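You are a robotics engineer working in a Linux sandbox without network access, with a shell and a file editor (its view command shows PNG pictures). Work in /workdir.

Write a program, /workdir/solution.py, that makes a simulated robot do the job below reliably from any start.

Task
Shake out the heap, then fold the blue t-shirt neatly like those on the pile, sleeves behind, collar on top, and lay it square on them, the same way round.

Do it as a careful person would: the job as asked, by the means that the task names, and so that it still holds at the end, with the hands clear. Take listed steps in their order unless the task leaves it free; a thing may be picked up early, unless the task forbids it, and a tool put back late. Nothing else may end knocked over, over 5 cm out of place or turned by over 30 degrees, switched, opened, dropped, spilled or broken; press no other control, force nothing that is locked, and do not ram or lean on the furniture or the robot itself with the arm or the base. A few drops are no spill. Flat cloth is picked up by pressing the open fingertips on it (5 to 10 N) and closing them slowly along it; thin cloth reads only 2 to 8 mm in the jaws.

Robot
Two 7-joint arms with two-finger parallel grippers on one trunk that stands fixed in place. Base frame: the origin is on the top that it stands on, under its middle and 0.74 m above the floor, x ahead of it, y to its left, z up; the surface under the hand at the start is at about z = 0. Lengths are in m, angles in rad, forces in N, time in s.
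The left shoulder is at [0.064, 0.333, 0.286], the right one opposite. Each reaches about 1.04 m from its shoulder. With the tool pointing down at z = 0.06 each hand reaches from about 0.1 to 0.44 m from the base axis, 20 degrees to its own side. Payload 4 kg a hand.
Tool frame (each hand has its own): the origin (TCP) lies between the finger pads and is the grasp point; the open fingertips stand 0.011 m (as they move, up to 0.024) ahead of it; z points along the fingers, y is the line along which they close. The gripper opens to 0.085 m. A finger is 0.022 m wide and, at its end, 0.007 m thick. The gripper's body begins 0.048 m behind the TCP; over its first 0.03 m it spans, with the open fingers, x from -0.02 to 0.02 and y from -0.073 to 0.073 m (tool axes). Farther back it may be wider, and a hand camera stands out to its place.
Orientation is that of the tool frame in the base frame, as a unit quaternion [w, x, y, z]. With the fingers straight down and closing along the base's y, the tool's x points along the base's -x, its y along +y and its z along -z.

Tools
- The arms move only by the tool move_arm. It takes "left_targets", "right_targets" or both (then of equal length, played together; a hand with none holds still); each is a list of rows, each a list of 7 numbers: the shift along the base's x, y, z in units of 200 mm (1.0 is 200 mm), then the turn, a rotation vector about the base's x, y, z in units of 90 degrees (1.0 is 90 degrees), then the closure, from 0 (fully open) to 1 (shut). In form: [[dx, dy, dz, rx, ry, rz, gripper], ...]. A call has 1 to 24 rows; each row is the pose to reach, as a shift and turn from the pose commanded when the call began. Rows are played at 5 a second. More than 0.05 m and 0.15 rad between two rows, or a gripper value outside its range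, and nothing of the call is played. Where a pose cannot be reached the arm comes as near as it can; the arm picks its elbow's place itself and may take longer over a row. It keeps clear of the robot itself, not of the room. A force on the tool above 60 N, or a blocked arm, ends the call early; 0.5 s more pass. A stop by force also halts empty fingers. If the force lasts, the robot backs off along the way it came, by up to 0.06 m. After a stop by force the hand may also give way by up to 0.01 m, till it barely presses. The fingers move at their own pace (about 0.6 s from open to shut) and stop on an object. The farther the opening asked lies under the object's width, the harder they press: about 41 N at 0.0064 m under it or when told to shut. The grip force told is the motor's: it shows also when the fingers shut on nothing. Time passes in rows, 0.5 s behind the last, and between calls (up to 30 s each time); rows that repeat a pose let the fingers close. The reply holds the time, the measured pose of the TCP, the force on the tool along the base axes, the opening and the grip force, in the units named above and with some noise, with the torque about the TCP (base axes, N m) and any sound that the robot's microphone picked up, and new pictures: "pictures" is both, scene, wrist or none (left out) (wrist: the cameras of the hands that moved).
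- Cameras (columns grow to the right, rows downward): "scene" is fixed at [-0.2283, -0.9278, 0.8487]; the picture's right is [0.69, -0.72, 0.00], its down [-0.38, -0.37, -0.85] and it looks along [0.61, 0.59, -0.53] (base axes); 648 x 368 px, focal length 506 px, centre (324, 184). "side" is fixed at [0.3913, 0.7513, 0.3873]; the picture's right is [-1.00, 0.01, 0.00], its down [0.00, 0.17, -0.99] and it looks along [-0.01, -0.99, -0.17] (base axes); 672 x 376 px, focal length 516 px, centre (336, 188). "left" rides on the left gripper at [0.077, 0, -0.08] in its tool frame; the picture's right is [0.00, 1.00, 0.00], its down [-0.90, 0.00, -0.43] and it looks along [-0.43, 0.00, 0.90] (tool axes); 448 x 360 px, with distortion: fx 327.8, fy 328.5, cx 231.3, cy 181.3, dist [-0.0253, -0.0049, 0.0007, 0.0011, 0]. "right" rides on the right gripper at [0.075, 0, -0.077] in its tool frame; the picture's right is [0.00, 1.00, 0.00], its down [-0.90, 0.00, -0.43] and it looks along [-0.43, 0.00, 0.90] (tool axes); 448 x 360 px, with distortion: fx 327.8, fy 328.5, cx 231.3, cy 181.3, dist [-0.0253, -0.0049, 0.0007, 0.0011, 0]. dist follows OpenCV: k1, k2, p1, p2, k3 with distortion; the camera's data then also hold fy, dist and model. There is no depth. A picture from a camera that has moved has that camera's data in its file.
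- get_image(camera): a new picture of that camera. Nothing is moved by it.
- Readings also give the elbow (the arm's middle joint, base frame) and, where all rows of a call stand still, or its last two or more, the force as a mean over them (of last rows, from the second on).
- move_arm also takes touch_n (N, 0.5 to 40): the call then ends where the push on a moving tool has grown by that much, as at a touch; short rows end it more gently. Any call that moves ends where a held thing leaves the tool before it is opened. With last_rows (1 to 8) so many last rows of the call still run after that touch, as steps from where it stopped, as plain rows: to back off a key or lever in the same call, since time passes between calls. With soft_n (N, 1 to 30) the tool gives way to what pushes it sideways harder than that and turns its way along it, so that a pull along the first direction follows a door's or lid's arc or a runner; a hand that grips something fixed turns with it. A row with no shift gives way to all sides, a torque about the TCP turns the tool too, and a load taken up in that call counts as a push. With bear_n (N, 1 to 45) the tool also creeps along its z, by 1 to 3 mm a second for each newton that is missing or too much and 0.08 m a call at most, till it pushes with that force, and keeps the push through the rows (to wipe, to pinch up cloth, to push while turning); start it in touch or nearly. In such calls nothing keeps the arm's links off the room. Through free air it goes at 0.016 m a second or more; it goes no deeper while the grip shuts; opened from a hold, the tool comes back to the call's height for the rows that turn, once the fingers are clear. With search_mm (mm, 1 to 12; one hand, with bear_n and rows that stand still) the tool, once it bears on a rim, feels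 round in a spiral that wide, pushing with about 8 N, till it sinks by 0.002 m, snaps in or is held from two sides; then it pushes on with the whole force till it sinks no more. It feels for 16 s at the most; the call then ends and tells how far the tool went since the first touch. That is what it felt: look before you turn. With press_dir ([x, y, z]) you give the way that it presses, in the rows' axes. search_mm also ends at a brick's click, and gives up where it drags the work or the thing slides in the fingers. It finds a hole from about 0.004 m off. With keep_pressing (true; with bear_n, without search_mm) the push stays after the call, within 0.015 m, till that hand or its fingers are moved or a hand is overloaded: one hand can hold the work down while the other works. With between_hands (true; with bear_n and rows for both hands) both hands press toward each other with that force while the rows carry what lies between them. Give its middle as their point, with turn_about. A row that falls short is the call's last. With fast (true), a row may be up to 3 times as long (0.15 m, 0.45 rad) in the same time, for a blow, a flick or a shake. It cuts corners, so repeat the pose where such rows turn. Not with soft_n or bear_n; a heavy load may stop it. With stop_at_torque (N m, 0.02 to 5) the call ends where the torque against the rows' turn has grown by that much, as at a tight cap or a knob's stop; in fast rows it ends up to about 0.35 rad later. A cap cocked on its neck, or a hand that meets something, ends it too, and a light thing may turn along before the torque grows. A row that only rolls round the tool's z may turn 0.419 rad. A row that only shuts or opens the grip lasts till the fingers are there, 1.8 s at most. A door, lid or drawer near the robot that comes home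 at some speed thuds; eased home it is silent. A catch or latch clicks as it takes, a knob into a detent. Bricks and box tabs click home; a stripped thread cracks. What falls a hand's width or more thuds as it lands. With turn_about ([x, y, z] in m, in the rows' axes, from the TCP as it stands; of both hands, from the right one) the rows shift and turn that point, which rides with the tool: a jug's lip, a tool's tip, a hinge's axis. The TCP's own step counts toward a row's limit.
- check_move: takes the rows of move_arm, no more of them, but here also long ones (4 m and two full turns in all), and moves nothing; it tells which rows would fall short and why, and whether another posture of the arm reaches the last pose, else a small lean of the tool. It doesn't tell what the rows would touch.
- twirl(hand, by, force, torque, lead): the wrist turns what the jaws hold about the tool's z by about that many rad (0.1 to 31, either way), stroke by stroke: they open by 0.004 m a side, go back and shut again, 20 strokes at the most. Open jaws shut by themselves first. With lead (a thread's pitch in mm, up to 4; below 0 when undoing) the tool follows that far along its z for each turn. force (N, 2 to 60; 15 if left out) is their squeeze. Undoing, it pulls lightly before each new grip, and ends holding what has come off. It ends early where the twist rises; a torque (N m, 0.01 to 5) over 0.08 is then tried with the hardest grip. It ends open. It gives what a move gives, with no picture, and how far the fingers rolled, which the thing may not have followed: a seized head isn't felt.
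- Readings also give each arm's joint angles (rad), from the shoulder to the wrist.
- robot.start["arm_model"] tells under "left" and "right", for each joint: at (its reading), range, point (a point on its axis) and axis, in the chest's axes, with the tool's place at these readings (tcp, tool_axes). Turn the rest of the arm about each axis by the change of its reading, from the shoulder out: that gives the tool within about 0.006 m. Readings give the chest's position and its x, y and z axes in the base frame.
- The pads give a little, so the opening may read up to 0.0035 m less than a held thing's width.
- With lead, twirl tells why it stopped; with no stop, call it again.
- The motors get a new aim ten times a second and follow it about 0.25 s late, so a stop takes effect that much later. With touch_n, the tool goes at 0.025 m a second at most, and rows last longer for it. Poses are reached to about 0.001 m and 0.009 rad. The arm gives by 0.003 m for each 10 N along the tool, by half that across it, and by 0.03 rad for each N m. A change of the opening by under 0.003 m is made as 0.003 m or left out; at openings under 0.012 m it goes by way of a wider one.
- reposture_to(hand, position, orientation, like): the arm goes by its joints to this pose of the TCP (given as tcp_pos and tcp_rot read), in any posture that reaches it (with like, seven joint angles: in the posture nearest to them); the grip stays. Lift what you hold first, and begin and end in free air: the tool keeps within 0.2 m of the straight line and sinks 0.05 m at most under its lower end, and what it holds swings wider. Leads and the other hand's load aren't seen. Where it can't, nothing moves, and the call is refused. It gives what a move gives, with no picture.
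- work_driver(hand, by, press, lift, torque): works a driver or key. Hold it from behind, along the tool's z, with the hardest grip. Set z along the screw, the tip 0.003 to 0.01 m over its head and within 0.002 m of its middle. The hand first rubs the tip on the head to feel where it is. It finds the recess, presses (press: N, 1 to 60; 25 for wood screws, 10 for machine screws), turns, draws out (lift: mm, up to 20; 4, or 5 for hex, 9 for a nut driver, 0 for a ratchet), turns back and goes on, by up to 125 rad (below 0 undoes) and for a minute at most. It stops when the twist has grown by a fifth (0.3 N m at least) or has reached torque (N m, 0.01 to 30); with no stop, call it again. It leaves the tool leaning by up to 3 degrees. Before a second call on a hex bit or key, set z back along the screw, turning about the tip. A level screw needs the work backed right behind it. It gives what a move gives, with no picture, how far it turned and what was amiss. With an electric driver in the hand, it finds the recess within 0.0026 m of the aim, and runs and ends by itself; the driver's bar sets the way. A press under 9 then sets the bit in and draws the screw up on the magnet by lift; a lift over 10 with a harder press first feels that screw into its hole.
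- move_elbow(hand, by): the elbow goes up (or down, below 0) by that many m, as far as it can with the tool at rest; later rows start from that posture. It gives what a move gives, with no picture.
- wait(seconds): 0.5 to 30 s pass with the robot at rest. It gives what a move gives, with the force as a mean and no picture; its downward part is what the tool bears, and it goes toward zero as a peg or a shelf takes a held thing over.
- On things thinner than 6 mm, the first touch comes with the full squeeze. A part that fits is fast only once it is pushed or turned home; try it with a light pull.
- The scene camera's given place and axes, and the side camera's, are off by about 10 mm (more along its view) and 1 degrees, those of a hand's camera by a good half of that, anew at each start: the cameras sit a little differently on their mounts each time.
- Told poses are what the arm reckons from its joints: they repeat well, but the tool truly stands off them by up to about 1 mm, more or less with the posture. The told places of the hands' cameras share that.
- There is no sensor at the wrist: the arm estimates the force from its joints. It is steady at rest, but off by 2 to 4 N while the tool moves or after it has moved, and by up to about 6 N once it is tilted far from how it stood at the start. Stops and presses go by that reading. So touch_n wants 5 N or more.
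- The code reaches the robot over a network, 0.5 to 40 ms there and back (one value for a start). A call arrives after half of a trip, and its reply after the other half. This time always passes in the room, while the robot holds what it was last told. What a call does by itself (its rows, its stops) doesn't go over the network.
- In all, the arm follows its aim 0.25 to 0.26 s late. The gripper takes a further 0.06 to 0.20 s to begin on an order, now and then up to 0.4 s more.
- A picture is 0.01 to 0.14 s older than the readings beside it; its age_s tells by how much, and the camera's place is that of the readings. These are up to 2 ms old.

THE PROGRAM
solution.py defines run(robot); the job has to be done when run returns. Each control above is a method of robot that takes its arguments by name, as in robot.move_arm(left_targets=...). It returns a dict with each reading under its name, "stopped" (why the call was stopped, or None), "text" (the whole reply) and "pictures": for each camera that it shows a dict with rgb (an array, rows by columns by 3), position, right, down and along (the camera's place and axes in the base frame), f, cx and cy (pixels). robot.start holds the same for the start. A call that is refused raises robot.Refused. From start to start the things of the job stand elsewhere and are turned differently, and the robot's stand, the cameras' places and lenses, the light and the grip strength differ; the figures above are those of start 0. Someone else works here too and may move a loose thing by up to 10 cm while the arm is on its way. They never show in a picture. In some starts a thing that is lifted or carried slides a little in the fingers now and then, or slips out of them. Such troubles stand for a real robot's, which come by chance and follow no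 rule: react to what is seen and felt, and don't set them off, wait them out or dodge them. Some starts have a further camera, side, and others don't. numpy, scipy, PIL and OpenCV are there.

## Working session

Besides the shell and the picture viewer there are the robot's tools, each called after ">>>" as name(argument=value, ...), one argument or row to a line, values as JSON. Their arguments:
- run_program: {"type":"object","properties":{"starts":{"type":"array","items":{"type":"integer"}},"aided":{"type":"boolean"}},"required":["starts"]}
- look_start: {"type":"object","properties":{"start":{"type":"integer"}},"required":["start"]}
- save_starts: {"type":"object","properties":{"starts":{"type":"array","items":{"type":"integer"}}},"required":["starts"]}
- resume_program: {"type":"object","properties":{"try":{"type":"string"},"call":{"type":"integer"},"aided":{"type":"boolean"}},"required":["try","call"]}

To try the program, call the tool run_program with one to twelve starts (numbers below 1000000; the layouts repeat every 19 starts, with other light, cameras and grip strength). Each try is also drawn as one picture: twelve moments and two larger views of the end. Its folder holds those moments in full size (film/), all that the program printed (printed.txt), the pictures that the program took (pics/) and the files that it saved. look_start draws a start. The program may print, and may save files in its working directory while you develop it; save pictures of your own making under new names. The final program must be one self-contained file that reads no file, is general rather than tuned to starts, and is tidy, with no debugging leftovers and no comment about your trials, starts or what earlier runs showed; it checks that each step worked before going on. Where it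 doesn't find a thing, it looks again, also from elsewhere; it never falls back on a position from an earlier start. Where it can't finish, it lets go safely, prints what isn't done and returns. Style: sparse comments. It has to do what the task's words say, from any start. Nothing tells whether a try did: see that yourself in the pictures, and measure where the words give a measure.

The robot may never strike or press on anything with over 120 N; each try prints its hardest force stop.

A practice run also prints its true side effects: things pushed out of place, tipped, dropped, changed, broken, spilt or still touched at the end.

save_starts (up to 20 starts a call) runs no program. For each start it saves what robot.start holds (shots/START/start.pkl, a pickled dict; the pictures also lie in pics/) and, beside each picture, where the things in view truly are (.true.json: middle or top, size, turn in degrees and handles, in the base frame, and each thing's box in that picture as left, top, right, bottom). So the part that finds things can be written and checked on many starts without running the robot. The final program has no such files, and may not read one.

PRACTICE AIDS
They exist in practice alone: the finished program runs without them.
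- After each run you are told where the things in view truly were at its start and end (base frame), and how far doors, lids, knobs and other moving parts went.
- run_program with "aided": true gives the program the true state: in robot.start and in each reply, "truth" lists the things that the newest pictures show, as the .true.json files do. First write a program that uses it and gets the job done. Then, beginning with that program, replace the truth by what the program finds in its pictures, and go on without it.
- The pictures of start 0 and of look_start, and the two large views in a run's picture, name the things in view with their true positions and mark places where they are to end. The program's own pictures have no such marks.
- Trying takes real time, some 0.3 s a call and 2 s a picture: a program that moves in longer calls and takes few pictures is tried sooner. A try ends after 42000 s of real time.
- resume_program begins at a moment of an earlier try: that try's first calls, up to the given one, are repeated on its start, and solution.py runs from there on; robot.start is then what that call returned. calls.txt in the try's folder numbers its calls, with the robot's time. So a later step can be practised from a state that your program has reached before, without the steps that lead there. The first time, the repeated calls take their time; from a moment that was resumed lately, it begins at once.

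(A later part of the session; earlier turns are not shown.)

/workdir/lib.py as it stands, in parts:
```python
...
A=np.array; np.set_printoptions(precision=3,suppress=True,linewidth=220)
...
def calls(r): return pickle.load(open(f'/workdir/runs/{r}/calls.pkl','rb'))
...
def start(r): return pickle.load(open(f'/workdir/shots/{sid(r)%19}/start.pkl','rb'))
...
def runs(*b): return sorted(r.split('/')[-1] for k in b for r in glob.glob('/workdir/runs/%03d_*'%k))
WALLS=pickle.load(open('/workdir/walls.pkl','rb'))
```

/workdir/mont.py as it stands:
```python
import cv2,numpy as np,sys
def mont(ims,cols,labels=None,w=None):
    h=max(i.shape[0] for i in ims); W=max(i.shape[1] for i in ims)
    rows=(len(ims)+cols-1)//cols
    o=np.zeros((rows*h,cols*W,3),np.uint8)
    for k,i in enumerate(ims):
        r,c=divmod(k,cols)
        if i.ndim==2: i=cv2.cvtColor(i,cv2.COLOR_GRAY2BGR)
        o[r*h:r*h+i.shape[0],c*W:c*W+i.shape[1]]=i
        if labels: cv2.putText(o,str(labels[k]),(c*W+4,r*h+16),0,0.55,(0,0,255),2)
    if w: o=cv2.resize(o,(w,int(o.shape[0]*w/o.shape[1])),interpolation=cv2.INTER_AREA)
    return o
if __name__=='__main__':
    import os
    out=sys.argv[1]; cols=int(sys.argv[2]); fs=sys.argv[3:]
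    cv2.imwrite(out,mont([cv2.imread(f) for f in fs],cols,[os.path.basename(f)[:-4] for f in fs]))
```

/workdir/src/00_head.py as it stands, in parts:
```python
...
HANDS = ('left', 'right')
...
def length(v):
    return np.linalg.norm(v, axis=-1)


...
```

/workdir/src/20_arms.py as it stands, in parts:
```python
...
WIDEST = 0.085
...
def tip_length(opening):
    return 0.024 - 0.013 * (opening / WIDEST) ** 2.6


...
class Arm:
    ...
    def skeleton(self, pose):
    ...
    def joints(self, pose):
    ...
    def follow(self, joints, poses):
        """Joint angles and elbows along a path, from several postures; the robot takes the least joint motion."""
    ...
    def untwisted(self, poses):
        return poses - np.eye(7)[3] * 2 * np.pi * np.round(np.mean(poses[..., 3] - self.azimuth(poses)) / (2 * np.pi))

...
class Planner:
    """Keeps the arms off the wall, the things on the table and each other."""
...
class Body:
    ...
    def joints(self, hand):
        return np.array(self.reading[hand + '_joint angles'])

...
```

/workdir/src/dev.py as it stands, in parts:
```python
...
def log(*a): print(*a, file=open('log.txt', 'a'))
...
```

```bash
cd /workdir; cat kin.py | head -60; cat t56.py; cat fake.py; cat v25.py
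```

```text
import numpy as np
class Arm:
    def __init__(s,start,hand):
        m=start['arm_model'][hand]
        C=np.array(start['chest axes'],float).T; c=np.array(start['chest position'],float)
        s.at=np.array(m['at']); s.lo,s.hi=np.array(m['range']).T
        s.axis=np.array(m['axis'])@C.T; s.axis/=np.linalg.norm(s.axis,axis=1)[:,None]
        s.point=np.array(m['point'])@C.T+c
        s.tcp=C@m['tcp']+c; s.tool=C@np.array(m['tool_axes']).T
        s.K=np.array([[[0,-a[2],a[1]],[a[2],0,-a[0]],[-a[1],a[0],0]] for a in s.axis]); s.K2=s.K@s.K
    def fk(s,q):
        d=q-s.at
        Rs=np.eye(3)+np.sin(d)[:,None,None]*s.K+(1-np.cos(d))[:,None,None]*s.K2
        R=np.eye(3);t=np.zeros(3);P=np.empty((7,3));A=np.empty((7,3))
        for i in range(7):
            P[i]=R@s.point[i]+t; A[i]=R@s.axis[i]
            R=R@Rs[i]; t=P[i]-R@s.point[i]
        return R@s.tcp+t,R@s.tool,P,A
from lib import *
S=start('x_start0'); print(A(S['arm_model']['right']['range']).T)
for r in runs(15,22):
    C=calls(r); q=A([[c[2][h+'_joint angles'][2] for h in HANDS] for c in C]); m=np.abs(q).max(1)
    print(r,sid(r)%19,len(C),'rep',sum(c[0]=='reposture_to' for c in C),'>1.0',(m>1).sum(),'>1.3',(m>1.3).sum(),'>1.6',(m>1.6).sum(),'max %.1f'%m.max(), 'refused',open(f'runs/{r}/log.txt').read().count('REFUSED'),'short',open(f'runs/{r}/log.txt').read().count('out of reach'))
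import sys,os,pickle,glob,json,time,numpy as np
from scipy.spatial.transform import Rotation as Rot
from kin import Arm
class Refused(Exception): pass
class Fake:
    Refused=Refused
    def __init__(s,sid):
        s.start=pickle.load(open(f'/workdir/shots/{sid%19}/start.pkl','rb')); s.t=0
        s.wall=pickle.load(open('/workdir/walls.pkl','rb'))[sid%19]
        s.start['truth']=[t for f in glob.glob(f'/workdir/shots/{sid%19}/pics/*.true.json') for j in [json.load(open(f))] for t in (j if isinstance(j,list) else j['things'])]
        s.arm={h:Arm(s.start,h) for h in('left','right')}
        s.q={h:np.array(s.start[h+'_joint angles']) for h in s.arm}
        s.cmd={h:s.arm[h].fk(s.q[h])[:2] for h in s.arm}; s.n=0; s.msg={}
    def ik(s,h,P,R,it=3):
        a=s.arm[h];q=s.q[h]
        for _ in range(it):
            p,r,pts,ax=a.fk(q)
            J=np.vstack([np.cross(ax,p-pts).T,ax.T]); e=np.r_[P-p,Rot.from_matrix(R@r.T).as_rotvec()]
            q=q+J.T@np.linalg.solve(J@J.T+1e-3*np.eye(6),e)
        s.q[h]=q
    def reply(s):
        r=dict(stopped=None,text='',time_s=s.t,pictures={})
        for h in s.arm:
            p,R,P,A=s.arm[h].fk(s.q[h]);x,y,z,w=Rot.from_matrix(R).as_quat()
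            r.update({h+'_tcp_pos':np.round(p,4).tolist(),h+'_tcp_rot':[w,x,y,z],h+'_contact_force':[0,0,0],h+'_grip_width':.005,h+'_joint angles':s.q[h].round(2).tolist(),h+'_elbow':P[3]})
        return r
    def move_arm(s,left_targets=None,right_targets=None,fast=False,**kw):
        T={h:np.array(t) for h,t in(('left',left_targets),('right',right_targets)) if t}
        n=len(next(iter(T.values()))); assert n<=24; s.n+=1
        base=dict(s.cmd)
        for i in range(n):
            for h,t in T.items():
                P=base[h][0]+t[i,:3]*.2; R=Rot.from_rotvec(t[i,3:6]*np.pi/2).as_matrix()@base[h][1]
                k=3 if fast else 1
                assert np.linalg.norm(P-s.cmd[h][0])<=.05*k+1e-6,('step',s.n,i)
                assert np.linalg.norm(Rot.from_matrix(R@s.cmd[h][1].T).as_rotvec())<=.15*k+1e-6,('turn',s.n,i)
                s.cmd[h]=P,R; s.ik(h,P,R)
                a=s.arm[h]; over=np.maximum(s.q[h]-a.hi,a.lo-s.q[h])
                if over.max()>0: key=h[0]+'j%d'%(over.argmax()+1); s.msg[key]=max(s.msg.get(key,(0,)),(round(float(over.max()),2),s.n))
                d=s.wall[1]-a.fk(s.q[h])[2][3,:2]@s.wall[0]
                if d<.11: key=h[0]+'wall'; s.msg[key]=min(s.msg.get(key,(1,)),(round(float(d),3),s.n))
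            S=[s.spheres(h) for h in s.arm]; RD=s.g['RADII']; G=(np.linalg.norm(S[0][:,None]-S[1],axis=-1)-RD-RD[:,None])[:9,:9].min()
            s.msg['gap']=min(s.msg.get('gap',(1,)),(round(float(G),3),s.n))
        s.t+=n*.2+.5
        return s.reply()
    def spheres(s,h):
        p,R,P,Ax=s.arm[h].fk(s.q[h]); sh=np.array([*P[0,:2],P[1,2]]); el,wr=P[3],P[5]
        return np.vstack([[el+k*(sh-el) for k in(.55,.25)],[el+k*(wr-el) for k in(0,.33,.66,1)],p+s.g['HAND_SPHERES'][:,:3]@R.T])
    def move_elbow(s,hand,by):
        a=s.arm[hand]; s.n+=1; s.t+=1.5
        for _ in range(40):
            p,r,pts,ax=a.fk(s.q[hand]); J=np.vstack([np.cross(ax,p-pts).T,ax.T]); nv=np.linalg.svd(J)[2][-1]
            g=(np.cross(ax,pts[3]-pts)[:3,2]@nv[:3]); s.q[hand]=s.q[hand]+nv*np.clip(g*5,-.05,.05); s.ik(hand,*s.cmd[hand],1)
        return s.reply()
    def reposture_to(s,hand,position,orientation,like):
        s.q[hand]=np.array(like,float); w,x,y,z=orientation; R=Rot.from_quat([x,y,z,w]).as_matrix()
        s.ik(hand,np.array(position),R,30); s.cmd[hand]=np.array(position),R; s.t+=2; s.n+=1; s.msg['rep']=s.msg.get('rep',0)+1
        return s.reply()
    def setup(s,g):
        s.g=g; F=g['Frame']; T=s.start['truth']; u=g['unit']
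        s.tex=pickle.load(open('/workdir/tex.pkl','rb'))
        m=s.tex['s2'][1]; m[:,:100]=False; m[:470,:148]=False
        p=max([t for t in T if t['name']=='folded blue t-shirt'] or [dict(centre=[-.14,-.38,.03],yaw=-90)],key=lambda t:t['centre'][2]); s.pile=F(np.array(p['centre'][:2]),u((p['yaw']+90)*np.pi/180))
        t=[t for t in T if t['name']=='blue t-shirt'][0]; C=np.array(t['own_corners'])[:,:2]; ax=g['direction'](np.array(t['neck'][:2])-C[:2].mean(0))
        s.state=('heap',F(np.array(t['centre'][:2]),ax))
        s.mount={}
        for h in s.arm:
            pic=s.start['pictures'][h]; p,R=s.cmd[h]; s.mount[h]=(R.T@(np.array(pic['position'])-p),np.array([pic[k] for k in('right','down','along')])@R)
        J=g['Job']
        def after(name,f):
            old=getattr(J,name)
            def new(job,*a,**k):
                f(job,*a,**k); return old(job,*a,**k)
            setattr(J,name,new)
        def laid(job,plan):
            mid=plan.paths[:,:,:2].mean(0); ax=g['direction'](mid[12]-mid[9])
            s.state=('s1',F(mid[12],ax).moved(0,-.27)) if g['DEV']['action'].startswith('s1') else ('s2',F(mid[12],-ax).moved(0,-.047))
        after('shake',laid)
        def carried(job,plan,frames,**k):
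            a=g['DEV']['action']
            if a.startswith('side'): s.state=(a[:5],s.state[1])
            if a.startswith('end'): s.state=('end',s.pile)
        after('carry',carried)
    def get_image(s,camera):
        import cv2
        s.n+=1; pic=dict(s.start['pictures'][camera]); g=s.g
        if camera in s.arm:
            p,R=s.cmd[camera]; o,A=s.mount[camera]; pic['position']=p+R@o; pic['right'],pic['down'],pic['along']=A@R.T
            v=g['View'](pic); rays=v.rays(np.indices((360,448))[::-1].transpose(1,2,0))
            hit=lambda z:(v.position+rays*((z-v.position[2])/np.minimum(rays[...,2:],-1e-3)))[...,:2]
            d=hit(0)@s.wall[0]-s.wall[1]
            im=np.where((np.abs(d)<.003)[...,None],60,np.where((d>0)[...,None],150,np.array([125,116,95]))).astype('u1')
            for name,F in sorted([('pile',s.pile),s.state],key=lambda e:s.tex[e[0]][2]):
                t,m,z=s.tex[name]; q=((F.local(hit(z))+(.3,.2))*1000).astype('f4')
                im=np.where(cv2.remap(m.astype('u1'),q,None,cv2.INTER_NEAREST)[...,None]>0,cv2.remap(t,q,None,cv2.INTER_LINEAR),im)
            pic['rgb']=np.clip(im/g['white_balance'](s.start['pictures'][camera])*(1,1,1.06),0,255).astype('u1')
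        return dict(pictures={camera:pic})
    def wait(s,seconds): s.t+=seconds; return s.reply()
if __name__=='__main__':
    src=open('/workdir/solution.py').read()
    for sid in map(int,sys.argv[1:]):
        d=f'/tmp/dry/{sid}'; os.makedirs(d,exist_ok=True); os.chdir(d); open('log.txt','w')
        os.environ['SID']=str(sid); g={'__name__':'__main__'}; exec(compile(src,'/workdir/solution.py','exec'),g); f=Fake(sid); f.setup(g); t=time.time()
        try: g['run'](f)
        except Exception as e:
            import traceback; print(traceback.format_exc()[-600:])
        print(sid,sid%19,'sim %.0f s cpu %.0f'%(f.t,time.time()-t),f.msg,[l.split('strain')[1].split()[0] for l in open('log.txt') if l.startswith('PLAN')],flush=True)
KIND = 'CDE'[(SID // 19) % 3]
log('KIND', KIND)
_side = side_tracks
def side_tracks(frame, side, hem=0.0, wider=0.0):
    return _side(frame, side, hem, wider - 0.005 * (side > 0))
def lone_track(frame, pile, top, base):
    deep = 0.01 * (KIND == 'D')
    closing, high = bearing(frame.axis), top + 0.245
    pinch = make_poses(frame.at(0.008, HALFWAY), PRESSED, closing, opening=HALF_PINCH + 2 * deep)
    way, z = np.array([(0.17, 0.245), (0.17, 0.215), (0.17, 0.178 - deep), (0.079 + deep / 2, 0.096 - deep / 2), (0.025 + deep, 0.06), (deep, 0.022)]).T
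    u = np.array([0, 0, 0, 0.004, 0.007, 0.008])
    if KIND == 'E':
        u = np.array([-0.09, -0.04, 0.012, 0.01, 0.008, 0.008]); z[0] = 0.22
    places = pile.at(u, way + FOLD_END)
    first, last = bearing(np.array([pinch[:2], places[0]]) - base)
    turn, shares = last - first + wrap(bearing(pile.axis) - closing - last + first), np.arange(1, 4) / 4
    held = np.vstack([raised(pinch, high, 0),
                      make_poses(base + 0.22 * unit(first + shares * (last - first)), high, closing + shares * turn),
                      make_poses(places, top + z, closing + turn, np.outer([0, 0, 0, 4, 9, 10], -DEG * pile.axis))])
    return track(pinch, held, raised(held[-1], 0.002, 0.035 + deep), hover=0.12)
def _no(self): raise GiveUp('no second try in this experiment')
Job.take_back = _no
_recover = Job.recover
def _once(self, reason):
    self.rounds = min(self.rounds, 3); return _recover(self, reason)
Job.recover = _once
```

```bash
cd /workdir; cat lib.py | head -60; cat > t80.py <<'EOF'
from lib import *
import sys
def rows_to_poses(prev, rows):
    from scipy.spatial.transform import Rotation as Rot
    p, q = prev
    R = Rot.from_quat(np.roll(q, -1))
    rows = A(rows)
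    return A(p) + rows[:, :3] * .2, (Rot.from_rotvec(rows[:, 3:6] * np.pi / 2) * R).as_matrix()
for r, ns in (('025_start842', (55, 56, 57)), ('025_start861', (33, 34, 35, 36)), ('025_start880', (45, 46, 47)), ('024_start747', (334, 335, 336))):
    print('==', r)
    for l in open(f'runs/{r}/log.txt'):
        if l.startswith('#') and int(l[1:].split()[0]) in range(ns[0] - 3, ns[-1] + 1): print(l[:230].rstrip())
    C = calls(r)
    for k, c in enumerate(C):
        if c[2]['stopped'] and 'blocked' in c[2]['stopped']:
            print(c[2]['text'][:1200])
            for h in HANDS:
                print(h, 'elbow before', A(C[k-1][2][h + '_elbow']), 'after', A(c[2][h + '_elbow']), 'q', A(C[k-1][2][h + '_joint angles']), A(c[2][h + '_joint angles']))
                print(A(c[1][h + '_targets']))
            break
EOF
python3 t80.py
```

```text
import os,sys,pickle,glob,re,time
exec(''.join(open(f).read() for f in sorted(glob.glob('/workdir/src/[0-5]*.py'))))
from mont import mont
A=np.array; np.set_printoptions(precision=3,suppress=True,linewidth=220)
def load(r): return pickle.load(open(f'/workdir/runs/{r}/log.pkl','rb'))
def calls(r): return pickle.load(open(f'/workdir/runs/{r}/calls.pkl','rb'))
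def sid(r): return int(r.split('start')[1].split('_')[0])
def start(r): return pickle.load(open(f'/workdir/shots/{sid(r)%19}/start.pkl','rb'))
def mount(r):
    if r[:3] in('014','015') and os.path.exists('/workdir/mounts2.pkl'): return pickle.load(open('/workdir/mounts2.pkl','rb')).get(r,np.zeros(6))
    if '016'<=r[:3]<='021': return mount('015'+r[3:])
    if r.startswith('012'): return pickle.load(open('/workdir/mounts.pkl','rb'))[r]
    m=[l for l in open(f'/workdir/runs/{r}/log.txt') if l.startswith(('SEEN','PILE'))]
    return np.append(A(list(map(float,re.findall(r'\[([^\[\]]*)\]',m[-1])[-1].split()))) if m else np.zeros(6),0)[:6]
_G={}
def gains(r,c='right'):
    if '016'<=r[:3]<='021': r='015'+r[3:]
    if not os.path.exists(f'/workdir/runs/{r}/pics/000_{c}.png'):
        if (r,c) not in _G: _G[r,c]=white_balance([l for l in load(r) if l['cam']==c][0]['pic'])
        return _G[r,c]
    return white_balance(dict(rgb=cv2.imread(f'/workdir/runs/{r}/pics/000_{c}.png')[...,::-1].copy()))
def views(r,name,L=None): return [View(l['pic'],gains(r)).correct(mount(r)).hide_fingers() for l in L or load(r) if l['name']==name and l['cam']=='right']
def shirt(L,name): return [t for l in L if l['name']==name for t in l['truth'] or [] if t['name']=='blue t-shirt'][0]
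def logpile(r):
    m=[re.match(r'PILE cpu \S+ \[(.*?)\] (\S+)',l) for l in open(f'/workdir/runs/{r}/log.txt') if l.startswith('PILE')][-1]
    return Frame(A(list(map(float,m[1].split()))),unit(float(m[2])*DEG))
def pile(L,r=None):
    if not any(l['truth'] for l in L): return logpile(r)
    p=max([t for l in L for t in l['truth'] or [] if t['name']=='folded blue t-shirt'][:4],key=lambda t:t['centre'][2]); return Frame(A(p['centre'][:2]),unit((p['yaw']+90)*DEG))
def runs(*b): return sorted(r.split('/')[-1] for k in b for r in glob.glob('/workdir/runs/%03d_*'%k))
WALLS=pickle.load(open('/workdir/walls.pkl','rb'))
== 025_start842
#52 t=140.0 reposture r0 1.8s/5 | l [ 0.143 -0.041  0.157] F[0 0 0] w0.0380 q[ 1.5  0.5 -0.   1.8  0.2  1.  -2.5]
#53 t=140.7 move_arm r1 0.7s/3 | l [ 0.152 -0.051  0.14 ] F[ 1 -2  1] w0.0408 q[ 1.5  0.5  0.   1.8  0.1  1.  -2.6] | r [0.238 0.137 0.138] F[1 0 0] w0.0408 q[ 0.9  0.5 -0.1  2.  -0.8  0.4  1.3]
#56 t=142.2 reposture r0 1.5s/4 | r [0.238 0.137 0.138] F[ 1 -1  2] w0.0408 q[ 1.1  0.5  0.1  2.  -0.9  0.5  1.5]
#57 t=144.9 move_arm r4 2.7s/94 | l [ 0.151 -0.052  0.061] F[-1 -1  1] w0.0408 q[ 1.5  0.7  0.1  1.8  0.2  0.9 -2.6] | r [0.237 0.136 0.062] F[ 2 -1  1] w0.0412 q[ 0.5  0.8 -0.7  2.1 -1.2 -0.1  1.9] stopped in row 3 (right hand):
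time_s: 144.9
left_tcp_pos: [0.151, -0.0518, 0.0611]
left_tcp_rot: [-0.07, 0.86, 0.489, 0.124]
left_contact_force: [-0.6, -1.0, 0.6]
left_wrist_torque: [0.1, -0.08, -0.14]
left_grip_width: 0.0408
left_gripper_force: 0.1
left_joint angles: [1.506, 0.695, 0.058, 1.799, 0.176, 0.885, -2.621]
left_elbow: [0.0832, 0.0609, 0.6087]
right_tcp_pos: [0.237, 0.1359, 0.062]
right_tcp_rot: [-0.198, 0.636, 0.724, 0.177]
right_contact_force: [1.9, -0.6, 0.7]
right_wrist_torque: [-0.04, 0.24, 0.14]
right_grip_width: 0.0412
right_gripper_force: 0.1
right_joint angles: [0.513, 0.791, -0.705, 2.114, -1.164, -0.138, 1.939]
right_elbow: [0.3211, -0.1901, 0.5849]
left joints allow a turn about the tool's z of: [5.411, -0.873]
right joints allow a turn about the tool's z of: [5.411, -3.84]
the right upper arm leant on something, up to 62 N
chest position: [0.0001, 0.0, 0.2857]
chest axes: [[1.0, 0.0, 0.0], [0.0, 1.0, 0.0], [0.0, 0.0, 1.0]]
hardest press of base, trunk or arm so far: 54 N
stops so far: 1
stopped in row 3 (right hand): the arm was blocked (upper arm on something outside); the commanded pose is now the measured one
left elbow before [0.088 0.124 0.652] after [0.083 0.061 0.609] q [ 1.463  0.517  0.035  1.782  0.143  1.019 -2.576] [ 1.506  0.695  0.058  1.799  0.176  0.885 -2.621]
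[[-0.001 -0.002 -0.166  0.015 -0.007 -0.006  0.529]
 [-0.003 -0.005 -0.333  0.03  -0.014 -0.013  0.529]
 [-0.004 -0.007 -0.499  0.045 -0.021 -0.019  0.529]
 [-0.004 -0.007 -0.589  0.045 -0.021 -0.019  0.529]]
right elbow before [ 0.152 -0.16   0.66 ] after [ 0.321 -0.19   0.585] q [ 1.105  0.475  0.136  2.005 -0.948  0.492  1.473] [ 0.513  0.791 -0.705  2.114 -1.164 -0.138  1.939]
[[-0.001 -0.003 -0.163  0.017 -0.011  0.008  0.529]
 [-0.002 -0.005 -0.327  0.035 -0.021  0.015  0.529]
 [-0.003 -0.008 -0.49   0.052 -0.03   0.022  0.529]
 [-0.003 -0.008 -0.58   0.052 -0.03   0.022  0.529]]
== 025_start861
#30 t=76.6 move_arm r17 4.5s/13 | l [0.122 0.099 0.374] F[1 0 0] w0.0041 q[ 1.4 -0.4  0.2  2.  -0.1  1.3  0.3] | r [ 0.176 -0.149  0.182] F[ 1 -1  2] w0.0665 q[-0.2 -0.3 -1.2  2.4 -0.1  0.7 -1.1]
#31 t=81.3 reposture r0 4.7s/14 | r [ 0.176 -0.148  0.183] F[0 1 1] w0.0665 q[ 1.3 -0.1 -0.1  2.4  0.4  0.8 -1.8]
#32 t=86.0 move_arm r20 4.7s/13 | l [ 0.247 -0.255  0.138] F[2 1 0] w0.0403 q[ 1.   0.7 -0.2  1.7 -0.6  0.4  1.2] | r [ 0.159 -0.09   0.141] F[ 1 -1  2] w0.0401 q[ 1.2  0.1 -0.1  2.4  0.1  0.6 -2.7]
#35 t=88.1 reposture r0 2.1s/5 | l [ 0.246 -0.256  0.137] F[3 1 0] w0.0403 q[ 1.2  0.7  0.2  1.7 -1.   0.6  1.5]
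#36 t=89.7 move_arm r4 1.6s/38 | l [ 0.232 -0.262  0.049] F[-3 -4  6] w0.0403 q[ 0.7  1.  -0.6  1.8 -1.1 -0.   2.1] | r [ 0.16  -0.089  0.034] F[ 0 -2  2] w0.0401 q[ 1.1  0.5 -0.   2.5  0.1  0.2 -2.7] stopped in row 4 (left hand):
time_s: 89.7
left_tcp_pos: [0.232, -0.2622, 0.0486]
left_tcp_rot: [-0.251, -0.567, 0.754, -0.215]
left_contact_force: [-2.8, -3.5, 5.8]
left_wrist_torque: [0.59, -0.2, -0.1]
left_grip_width: 0.0403
left_gripper_force: 0.1
left_joint angles: [0.672, 0.962, -0.649, 1.812, -1.143, -0.04, 2.056]
left_elbow: [0.333, 0.1219, 0.5291]
right_tcp_pos: [0.1596, -0.0894, 0.0335]
right_tcp_rot: [-0.003, 0.748, -0.663, -0.006]
right_contact_force: [0.2, -2.5, 2.4]
right_wrist_torque: [0.11, 0.0, 0.04]
right_grip_width: 0.0401
right_gripper_force: 0.0
right_joint angles: [1.124, 0.513, -0.047, 2.463, 0.08, 0.159, -2.697]
right_elbow: [0.154, -0.1459, 0.653]
left joints allow a turn about the tool's z of: [3.665, -5.76]
right joints allow a turn about the tool's z of: [1.745, -0.175]
the left upper arm leant on something, up to 146 N
chest position: [-0.0001, 0.0001, 0.2858]
chest axes: [[1.0, 0.0, 0.0006], [0.0, 1.0, -0.0001], [-0.0006, 0.0001, 1.0]]
hardest press of base, trunk or arm so far: 135 N
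stops so far: 1
stopped in row 4 (left hand): the arm was blocked (upper arm on something outside); the commanded pose is now the measured one
left elbow before [0.154 0.087 0.616] after [0.333 0.122 0.529] q [ 1.223  0.665  0.23   1.688 -1.021  0.62   1.468] [ 0.672  0.962 -0.649  1.812 -1.143 -0.04   2.056]
[[-0.     0.003 -0.163 -0.023 -0.007 -0.01   0.529]
 [ 0.     0.006 -0.326 -0.046 -0.013 -0.02   0.529]
 [ 0.     0.009 -0.489 -0.07  -0.018 -0.03   0.529]
 [ 0.     0.009 -0.579 -0.07  -0.018 -0.03   0.529]]
right elbow before [ 0.089 -0.278  0.702] after [ 0.154 -0.146  0.653] q [ 1.162  0.143 -0.07   2.361  0.089  0.595 -2.733] [ 1.124  0.513 -0.047  2.463  0.08   0.159 -2.697]
[[ 0.002  0.001 -0.17  -0.003  0.011 -0.004  0.529]
 [ 0.004  0.001 -0.34  -0.006  0.022 -0.008  0.529]
 [ 0.006  0.002 -0.509 -0.009  0.033 -0.012  0.529]
 [ 0.006  0.002 -0.599 -0.009  0.033 -0.012  0.529]]
== 025_start880
#42 t=88.6 move_arm r2 4.2s/166 touch_n | l [0.053 0.244 0.443] F[ 0 -1  0] w0.0046 q[ 1.6 -0.4 -0.   1.7  0.   2.  -0.1] | r [ 0.054 -0.17   0.444] F[-3  0  0] w0.0035 q[ 1.5 -0.4 -0.1  1.7  0.   1.8 -0. ]
#43 t=90.4 move_arm r5 1.8s/60 fast | l [0.053 0.245 0.443] F[ 0  1 -1] w0.0046 q[ 1.7 -0.4 -0.   1.7  0.   2.  -0.1] | r [ 0.054 -0.17   0.444] F[-2 -1 -1] w0.0035 q[ 1.5 -0.4 -0.1  1.7  0.   1.8 -0. ]
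#44 t=93.0 move_arm r10 2.6s/100 | l [0.28  0.244 0.138] F[-1 -1  0] w0.0046 q[1.3 0.2 0.5 2.5 0.5 0.6 0.4] | r [ 0.279 -0.168  0.139] F[-2  0  0] w0.0035 q[1.2 0.2 0.4 2.4 0.4 0.5 0.4]
#45 t=95.0 reposture r0 2.0s/82 | l [0.28  0.244 0.138] F[-1 -1  0] w0.0046 q[0.8 0.2 0.  2.5 0.6 0.7 0.3]
#46 t=97.3 reposture r0 2.3s/101 | r [ 0.28  -0.168  0.138] F[-1 -1  1] w0.0035 q[ 0.7  0.2 -0.2  2.4  0.5  0.6  0.2]
#47 t=102.1 move_arm r4 4.8s/224 | l [0.336 0.242 0.082] F[-1  0  0] w0.0046 q[ 0.   0.7 -1.   2.4  1.3  1.  -0.5] | r [ 0.335 -0.167  0.079] F[-2  0 -1] w0.0035 q[ 0.9  0.4  0.2  2.4  0.9  0.3 -0.1] stopped in row 3 (left hand):
time_s: 102.1
left_tcp_pos: [0.3362, 0.2425, 0.0821]
left_tcp_rot: [0.202, -0.689, 0.696, 0.0]
left_contact_force: [-0.8, -0.5, 0.0]
left_wrist_torque: [0.1, -0.1, 0.22]
left_grip_width: 0.0046
left_gripper_force: 6.2
left_joint angles: [0.009, 0.689, -1.026, 2.423, 1.311, 1.028, -0.492]
left_elbow: [0.323, 0.3361, 0.614]
right_tcp_pos: [0.3347, -0.1674, 0.0794]
right_tcp_rot: [0.146, 0.7, 0.696, 0.066]
right_contact_force: [-1.8, -0.5, -1.2]
right_wrist_torque: [0.22, -0.22, -0.07]
right_grip_width: 0.0035
right_gripper_force: 28.9
right_joint angles: [0.939, 0.414, 0.155, 2.407, 0.885, 0.304, -0.084]
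right_elbow: [0.165, -0.1959, 0.671]
left joints allow a turn about the tool's z of: [3.665, -2.793]
right joints allow a turn about the tool's z of: [5.236, -3.491]
the left upper arm leant on something, up to 38 N
chest position: [-0.0, 0.0001, 0.2859]
chest axes: [[1.0, 0.0, 0.0], [0.0, 1.0, 0.0], [0.0, 0.0, 1.0]]
stops so far: 1
stopped in row 3 (left hand): the arm was blocked (upper arm on something outside); the commanded pose is now the measured one
left elbow before [0.109 0.285 0.701] after [0.323 0.336 0.614] q [0.819 0.159 0.    2.456 0.585 0.651 0.269] [ 0.009  0.689 -1.026  2.423  1.311  1.028 -0.492]
[[ 0.156 -0.002 -0.166  0.011 -0.024 -0.005  1.   ]
 [ 0.313 -0.003 -0.332  0.022 -0.048 -0.01   1.   ]
 [ 0.365 -0.009 -0.433  0.063 -0.103 -0.024  1.   ]
 [ 0.418 -0.015 -0.535  0.104 -0.157 -0.041  1.   ]]
right elbow before [ 0.114 -0.287  0.701] after [ 0.165 -0.196  0.671] q [ 0.745  0.168 -0.173  2.396  0.515  0.564  0.218] [ 0.939  0.414  0.155  2.407  0.885  0.304 -0.084]
[[ 0.156  0.002 -0.166 -0.01  -0.026  0.001  1.   ]
 [ 0.312  0.004 -0.331 -0.021 -0.053  0.002  1.   ]
 [ 0.363  0.007 -0.431 -0.043 -0.119  0.006  1.   ]
 [ 0.415  0.01  -0.533 -0.065 -0.184  0.013  1.   ]]
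== 024_start747
#331 t=814.0 move_arm r2 1.4s/3 | l [ 0.261 -0.034  0.14 ] F[2 0 2] w0.0383 q[ 0.7  0.4 -0.1  2.  -0.6  0.7  1.6] | r [0.205 0.171 0.141] F[-2  0  0] w0.0400 q[ 1.3  0.6 -0.1  1.7  0.2  0.8 -2.8]
#334 t=816.0 reposture r0 2.0s/4 | l [ 0.26  -0.033  0.139] F[2 1 2] w0.0383 q[ 1.   0.4  0.3  2.  -0.8  0.8  1.8]
#335 t=818.1 reposture r0 2.1s/5 | r [0.205 0.171 0.141] F[-1  0  0] w0.0400 q[ 1.6  0.6  0.4  1.7 -0.2  0.8 -2.5]
#336 t=819.7 move_arm r4 1.6s/17 | l [ 0.261 -0.031  0.029] F[0 2 6] w0.0383 q[ 0.4  0.8 -0.4  2.2 -1.1  0.2  2.4] | r [0.209 0.174 0.027] F[-1  0  3] w0.0400 q[ 1.5  0.8  0.3  1.6 -0.4  0.8 -2.4] stopped in row 4 (left hand): the
time_s: 819.7
left_tcp_pos: [0.2611, -0.0314, 0.0287]
left_tcp_rot: [-0.217, -0.514, 0.818, -0.137]
left_contact_force: [0.5, 1.5, 5.7]
left_wrist_torque: [0.16, -0.03, -0.08]
left_grip_width: 0.0383
left_gripper_force: 0.3
left_joint angles: [0.386, 0.773, -0.422, 2.185, -1.131, 0.237, 2.449]
left_elbow: [0.333, 0.225, 0.589]
right_tcp_pos: [0.2086, 0.1739, 0.0271]
right_tcp_rot: [-0.004, 0.777, -0.629, -0.007]
right_contact_force: [-1.2, 0.2, 3.0]
right_wrist_torque: [0.03, -0.11, -0.12]
right_grip_width: 0.04
right_gripper_force: 0.1
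right_joint angles: [1.463, 0.843, 0.311, 1.583, -0.354, 0.759, -2.354]
right_elbow: [0.1, -0.0172, 0.564]
left joints allow a turn about the tool's z of: [2.967, -5.76]
right joints allow a turn about the tool's z of: [1.047, -6.283]
the left upper arm leant on something, up to 45 N
chest position: [0.0001, 0.0002, 0.2857]
chest axes: [[1.0, 0.0, 0.0], [0.0, 1.0, 0.0], [0.0, 0.0, 1.0]]
hardest press of base, trunk or arm so far: 41 N
stops so far: 1
stopped in row 4 (left hand): the arm was blocked (upper arm on something outside); the commanded pose is now the measured one
left elbow before [0.161 0.184 0.667] after [0.333 0.225 0.589] q [ 0.997  0.433  0.288  2.039 -0.768  0.775  1.799] [ 0.386  0.773 -0.422  2.185 -1.131  0.237  2.449]
[[ 0.     0.005 -0.164 -0.033 -0.003 -0.01   0.529]
 [ 0.     0.01  -0.329 -0.066 -0.006 -0.019  0.529]
 [ 0.001  0.014 -0.494 -0.098 -0.007 -0.027  0.529]
 [ 0.001  0.014 -0.584 -0.098 -0.007 -0.027  0.529]]
right elbow before [ 0.05  -0.092  0.633] after [ 0.1   -0.017  0.564] q [ 1.637  0.595  0.442  1.672 -0.209  0.775 -2.457] [ 1.463  0.843  0.311  1.583 -0.354  0.759 -2.354]
[[ 0.005  0.004 -0.169 -0.022  0.03  -0.009  0.529]
 [ 0.01   0.008 -0.338 -0.043  0.06  -0.018  0.529]
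 [ 0.015  0.011 -0.507 -0.064  0.091 -0.028  0.529]
 [ 0.015  0.011 -0.597 -0.064  0.091 -0.028  0.529]]
```

```bash
cd /workdir; cat > t81.py <<'EOF'
from lib import *
from scipy.spatial.transform import Rotation as Rot
def poses_of(prev, h, rows):
    R = Rot.from_quat(np.roll(prev[h + '_tcp_rot'], -1)); rows = A(rows)
    P = A(prev[h + '_tcp_pos']) + rows[:, :3] * .2; T = Rot.from_rotvec(rows[:, 3:6] * np.pi / 2) * R
    op = (1 - rows[:, 6]) * WIDEST
    tips = P + T.apply([0, 0, 1]) * tip_length(op)[:, None]
    e = (T * Rot.from_euler('x', np.pi)).as_euler('ZYX')
    return np.column_stack([tips, e, op])
if __name__ == '__main__':
  for r in ('025_start842', '025_start861', '025_start880', '024_start747'):
    print('==', r)
    C = calls(r); P = Planner(start(r)); P.wall = WALLS[6]
    for k, c in enumerate(C):
        if c[2]['stopped'] and 'blocked' in c[2]['stopped']:
            h = 'left' if 'left upper' in c[2]['text'] else 'right'
            ps = poses_of(C[k-1][2], h, c[1][h + '_targets'])
            q, e = P.arms[h].follow(A(C[k-1][2][h + '_joint angles'])[None], ps)
            print(h, 'true', A(c[2][h + '_joint angles']), A(c[2][h + '_elbow']), 'z', c[2][h+'_tcp_pos'][2])
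            for a, b, p in zip(q[0], e[0], ps): print('   ', a, b, p[2].round(3), 'ideal', P.arms[h].joints(P.arms[h].untwisted(p[None])[0]), P.arms[h].skeleton(p)[3])
            break
  print(WALLS[6])
EOF
python3 t81.py
```

```text
== 025_start842
right true [ 0.513  0.791 -0.705  2.114 -1.164 -0.138  1.939] [ 0.321 -0.19   0.585] z 0.062
    [ 0.992  0.543 -0.012  2.059 -1.149  0.362  1.728] [ 0.178 -0.151  0.648] 0.086 ideal [ 1.003  0.543  0.     2.059 -1.156  0.367  1.731] [ 0.177 -0.147  0.646]
    [ 0.809  0.641 -0.258  2.1   -1.494  0.194  2.153] [ 0.224 -0.15   0.629] 0.054 ideal [ 0.998  0.621  0.     2.107 -1.569  0.342  2.186] [ 0.193 -0.124  0.628]
    [ 0.941  0.662 -0.063  2.14  -1.998  0.364  2.675] [ 0.29  -0.16   0.594] 0.021 ideal [ 0.992  0.71   0.     2.144  1.181 -0.382 -0.522] [ 0.21  -0.1    0.605]
    [ 0.981  0.76  -0.013  2.146 -2.079  0.397  2.752] [ 0.223 -0.092  0.592] 0.003 ideal [ 0.992  0.759  0.     2.145  1.071 -0.404 -0.403] [ 0.218 -0.088  0.591]
== 025_start861
left true [ 0.672  0.962 -0.649  1.812 -1.143 -0.04   2.056] [0.333 0.122 0.529] z 0.0486
    [ 1.144  0.713  0.118  1.743 -1.165  0.511  1.681] [0.176 0.081 0.605] 0.086 ideal [ 1.069  0.714  0.     1.739 -1.068  0.45   1.614] [0.193 0.088 0.604]
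    [ 1.043  0.778 -0.021  1.784 -1.352  0.409  1.953] [0.209 0.078 0.588] 0.054 ideal [ 1.059  0.778  0.     1.784 -1.365  0.421  1.957] [0.205 0.072 0.586]
    [ 0.938  0.862 -0.164  1.812 -1.622  0.327  2.323] [0.25  0.077 0.564] 0.022 ideal [ 1.048  0.851  0.     1.816  1.482 -0.436 -0.842] [0.218 0.056 0.563]
    [ 0.935  0.902 -0.168  1.811 -1.726  0.326  2.442] [0.26  0.068 0.547] 0.004 ideal [ 1.048  0.89   0.     1.814  1.401 -0.441 -0.753] [0.223 0.047 0.551]
== 025_start880
left true [ 0.009  0.689 -1.026  2.423  1.311  1.028 -0.492] [0.323 0.336 0.614] z 0.0821
    [0.837 0.312 0.08  2.465 0.804 0.506 0.084] [0.151 0.239 0.687] 0.083 ideal [0.777 0.314 0.    2.463 0.833 0.526 0.043] [0.153 0.239 0.686]
    [ 0.9    0.471  0.22   2.455  1.063  0.366 -0.145] [0.185 0.186 0.661] 0.05 ideal [ 0.736  0.469  0.     2.45   1.162  0.458 -0.263] [0.201 0.202 0.661]
    [ 1.148  0.631  0.444  2.48   1.41   0.273 -0.579] [0.165 0.113 0.631] 0.031 ideal [ 0.824  0.602  0.     2.47   1.472  0.53  -0.671] [0.222 0.155 0.633]
    [ 1.289  0.807  0.537  2.484  1.81   0.262 -1.086] [0.141 0.037 0.577] 0.012 ideal [ 0.902  0.749  0.     2.471 -1.486 -0.636  2.188] [0.238 0.105 0.594]
== 024_start747
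left true [ 0.386  0.773 -0.422  2.185 -1.131  0.237  2.449] [0.333 0.225 0.589] z 0.0287
    [ 0.903  0.496  0.205  2.11  -0.932  0.671  2.032] [0.186 0.176 0.657] 0.086 ideal [ 0.754  0.495  0.     2.103 -0.821  0.595  1.924] [0.206 0.193 0.656]
    [ 0.791  0.579  0.098  2.165 -1.129  0.58   2.304] [0.222 0.17  0.64 ] 0.054 ideal [ 0.723  0.58   0.     2.161 -1.079  0.532  2.257] [0.233 0.177 0.638]
    [ 0.672  0.682 -0.019  2.203 -1.361  0.508  2.623] [0.267 0.169 0.615] 0.021 ideal [ 0.69   0.682  0.     2.203 -1.368  0.519  2.626] [0.265 0.161 0.612]
    [ 0.653  0.735 -0.046  2.205 -1.45   0.481  2.729] [0.287 0.163 0.598] 0.003 ideal [ 0.69   0.733  0.     2.205 -1.463  0.511  2.734] [0.278 0.151 0.598]
(array([ 1.   , -0.009]), np.float64(0.396))
```

```bash
cd /workdir; cat > t82.py <<'EOF'
from t81 import *
print(A(start('x_start6')['arm_model']['right']['range']).T)
D = []
for r in runs(22, 23, 24, 25):
    try: C = calls(r)
    except Exception as e: continue
    for k in range(1, len(C)):
        c = C[k]
        if c[0] != 'move_arm' or c[2]['stopped'] or 'out of reach' in c[2]['text']: continue
        for h in HANDS:
            if h + '_targets' not in c[1]: continue
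            ps = poses_of(C[k-1][2], h, c[1][h + '_targets'])
            D.append(dict(r=r, k=k, h=h, ps=ps, q0=A(C[k-1][2][h + '_joint angles']), q1=A(c[2][h + '_joint angles']), e1=A(c[2][h + '_elbow']), fast=c[1].get('fast'), dt=c[2]['time_s'] - C[k-1][2]['time_s']))
print(len(D))
arms = {}
for d in D:
    key = sid(d['r']) % 19
    if key not in arms: arms[key] = Planner(start(d['r'])).arms
    q, e = arms[key][d['h']].follow(d['q0'][None], d['ps'])
    d['qp'], d['ep'] = q[0], e[0, -1]
pickle.dump(D, open('ikdata.pkl', 'wb'))
err = A([length(d['ep'] - d['e1']) for d in D]); q5 = A([abs(d['q1'][4]) for d in D]); p5 = A([np.abs(d['qp'][:, 4]).max() for d in D])
print('elbow err pct', np.percentile(err, [50, 75, 90, 97, 99, 100]))
print('true |q5| pct', np.percentile(q5, [50, 75, 90, 97, 99, 100]))
for lo, hi in zip(np.arange(0, 2.4, .2), np.arange(.2, 2.6, .2)):
    m = (p5 >= lo) & (p5 < hi)
    if m.any(): print('pred max q5 %.1f' % lo, m.sum(), np.percentile(err[m], [50, 90, 100]), 'true q5', np.percentile(q5[m], [50, 90, 100]))
EOF
time python3 t82.py
```

```text
[[-3.054 -2.199 -3.054  0.035 -3.054 -2.042 -3.054]
 [ 3.054  2.199  3.054  2.531  3.054  2.042  3.054]]
9357
elbow err pct [0.002 0.005 0.009 0.024 0.041 0.457]
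true |q5| pct [0.143 0.318 0.569 1.156 1.672 2.782]
pred max q5 0.0 4517 [0.002 0.006 0.391] true q5 [0.052 0.159 1.278]
pred max q5 0.2 2599 [0.003 0.009 0.457] true q5 [0.237 0.353 1.293]
pred max q5 0.4 1118 [0.003 0.009 0.346] true q5 [0.432 0.543 0.737]
pred max q5 0.6 406 [0.003 0.012 0.054] true q5 [0.63  0.738 0.84 ]
pred max q5 0.8 231 [0.004 0.023 0.04 ] true q5 [0.84  0.927 1.005]
pred max q5 1.0 153 [0.01  0.028 0.063] true q5 [0.984 1.151 1.223]
pred max q5 1.2 94 [0.014 0.035 0.071] true q5 [1.23  1.327 1.41 ]
pred max q5 1.4 71 [0.005 0.027 0.085] true q5 [1.412 1.576 1.614]
pred max q5 1.6 92 [0.006 0.046 0.165] true q5 [1.658 1.766 1.805]
pred max q5 1.8 55 [0.01  0.111 0.171] true q5 [1.845 1.964 1.997]
pred max q5 2.0 18 [0.005 0.031 0.055] true q5 [2.054 2.11  2.126]
pred max q5 2.2 2 [0.003 0.006 0.006] true q5 [2.272 2.3   2.307]
real	0m26.251s
user	0m26.234s
sys	0m0.184s
```

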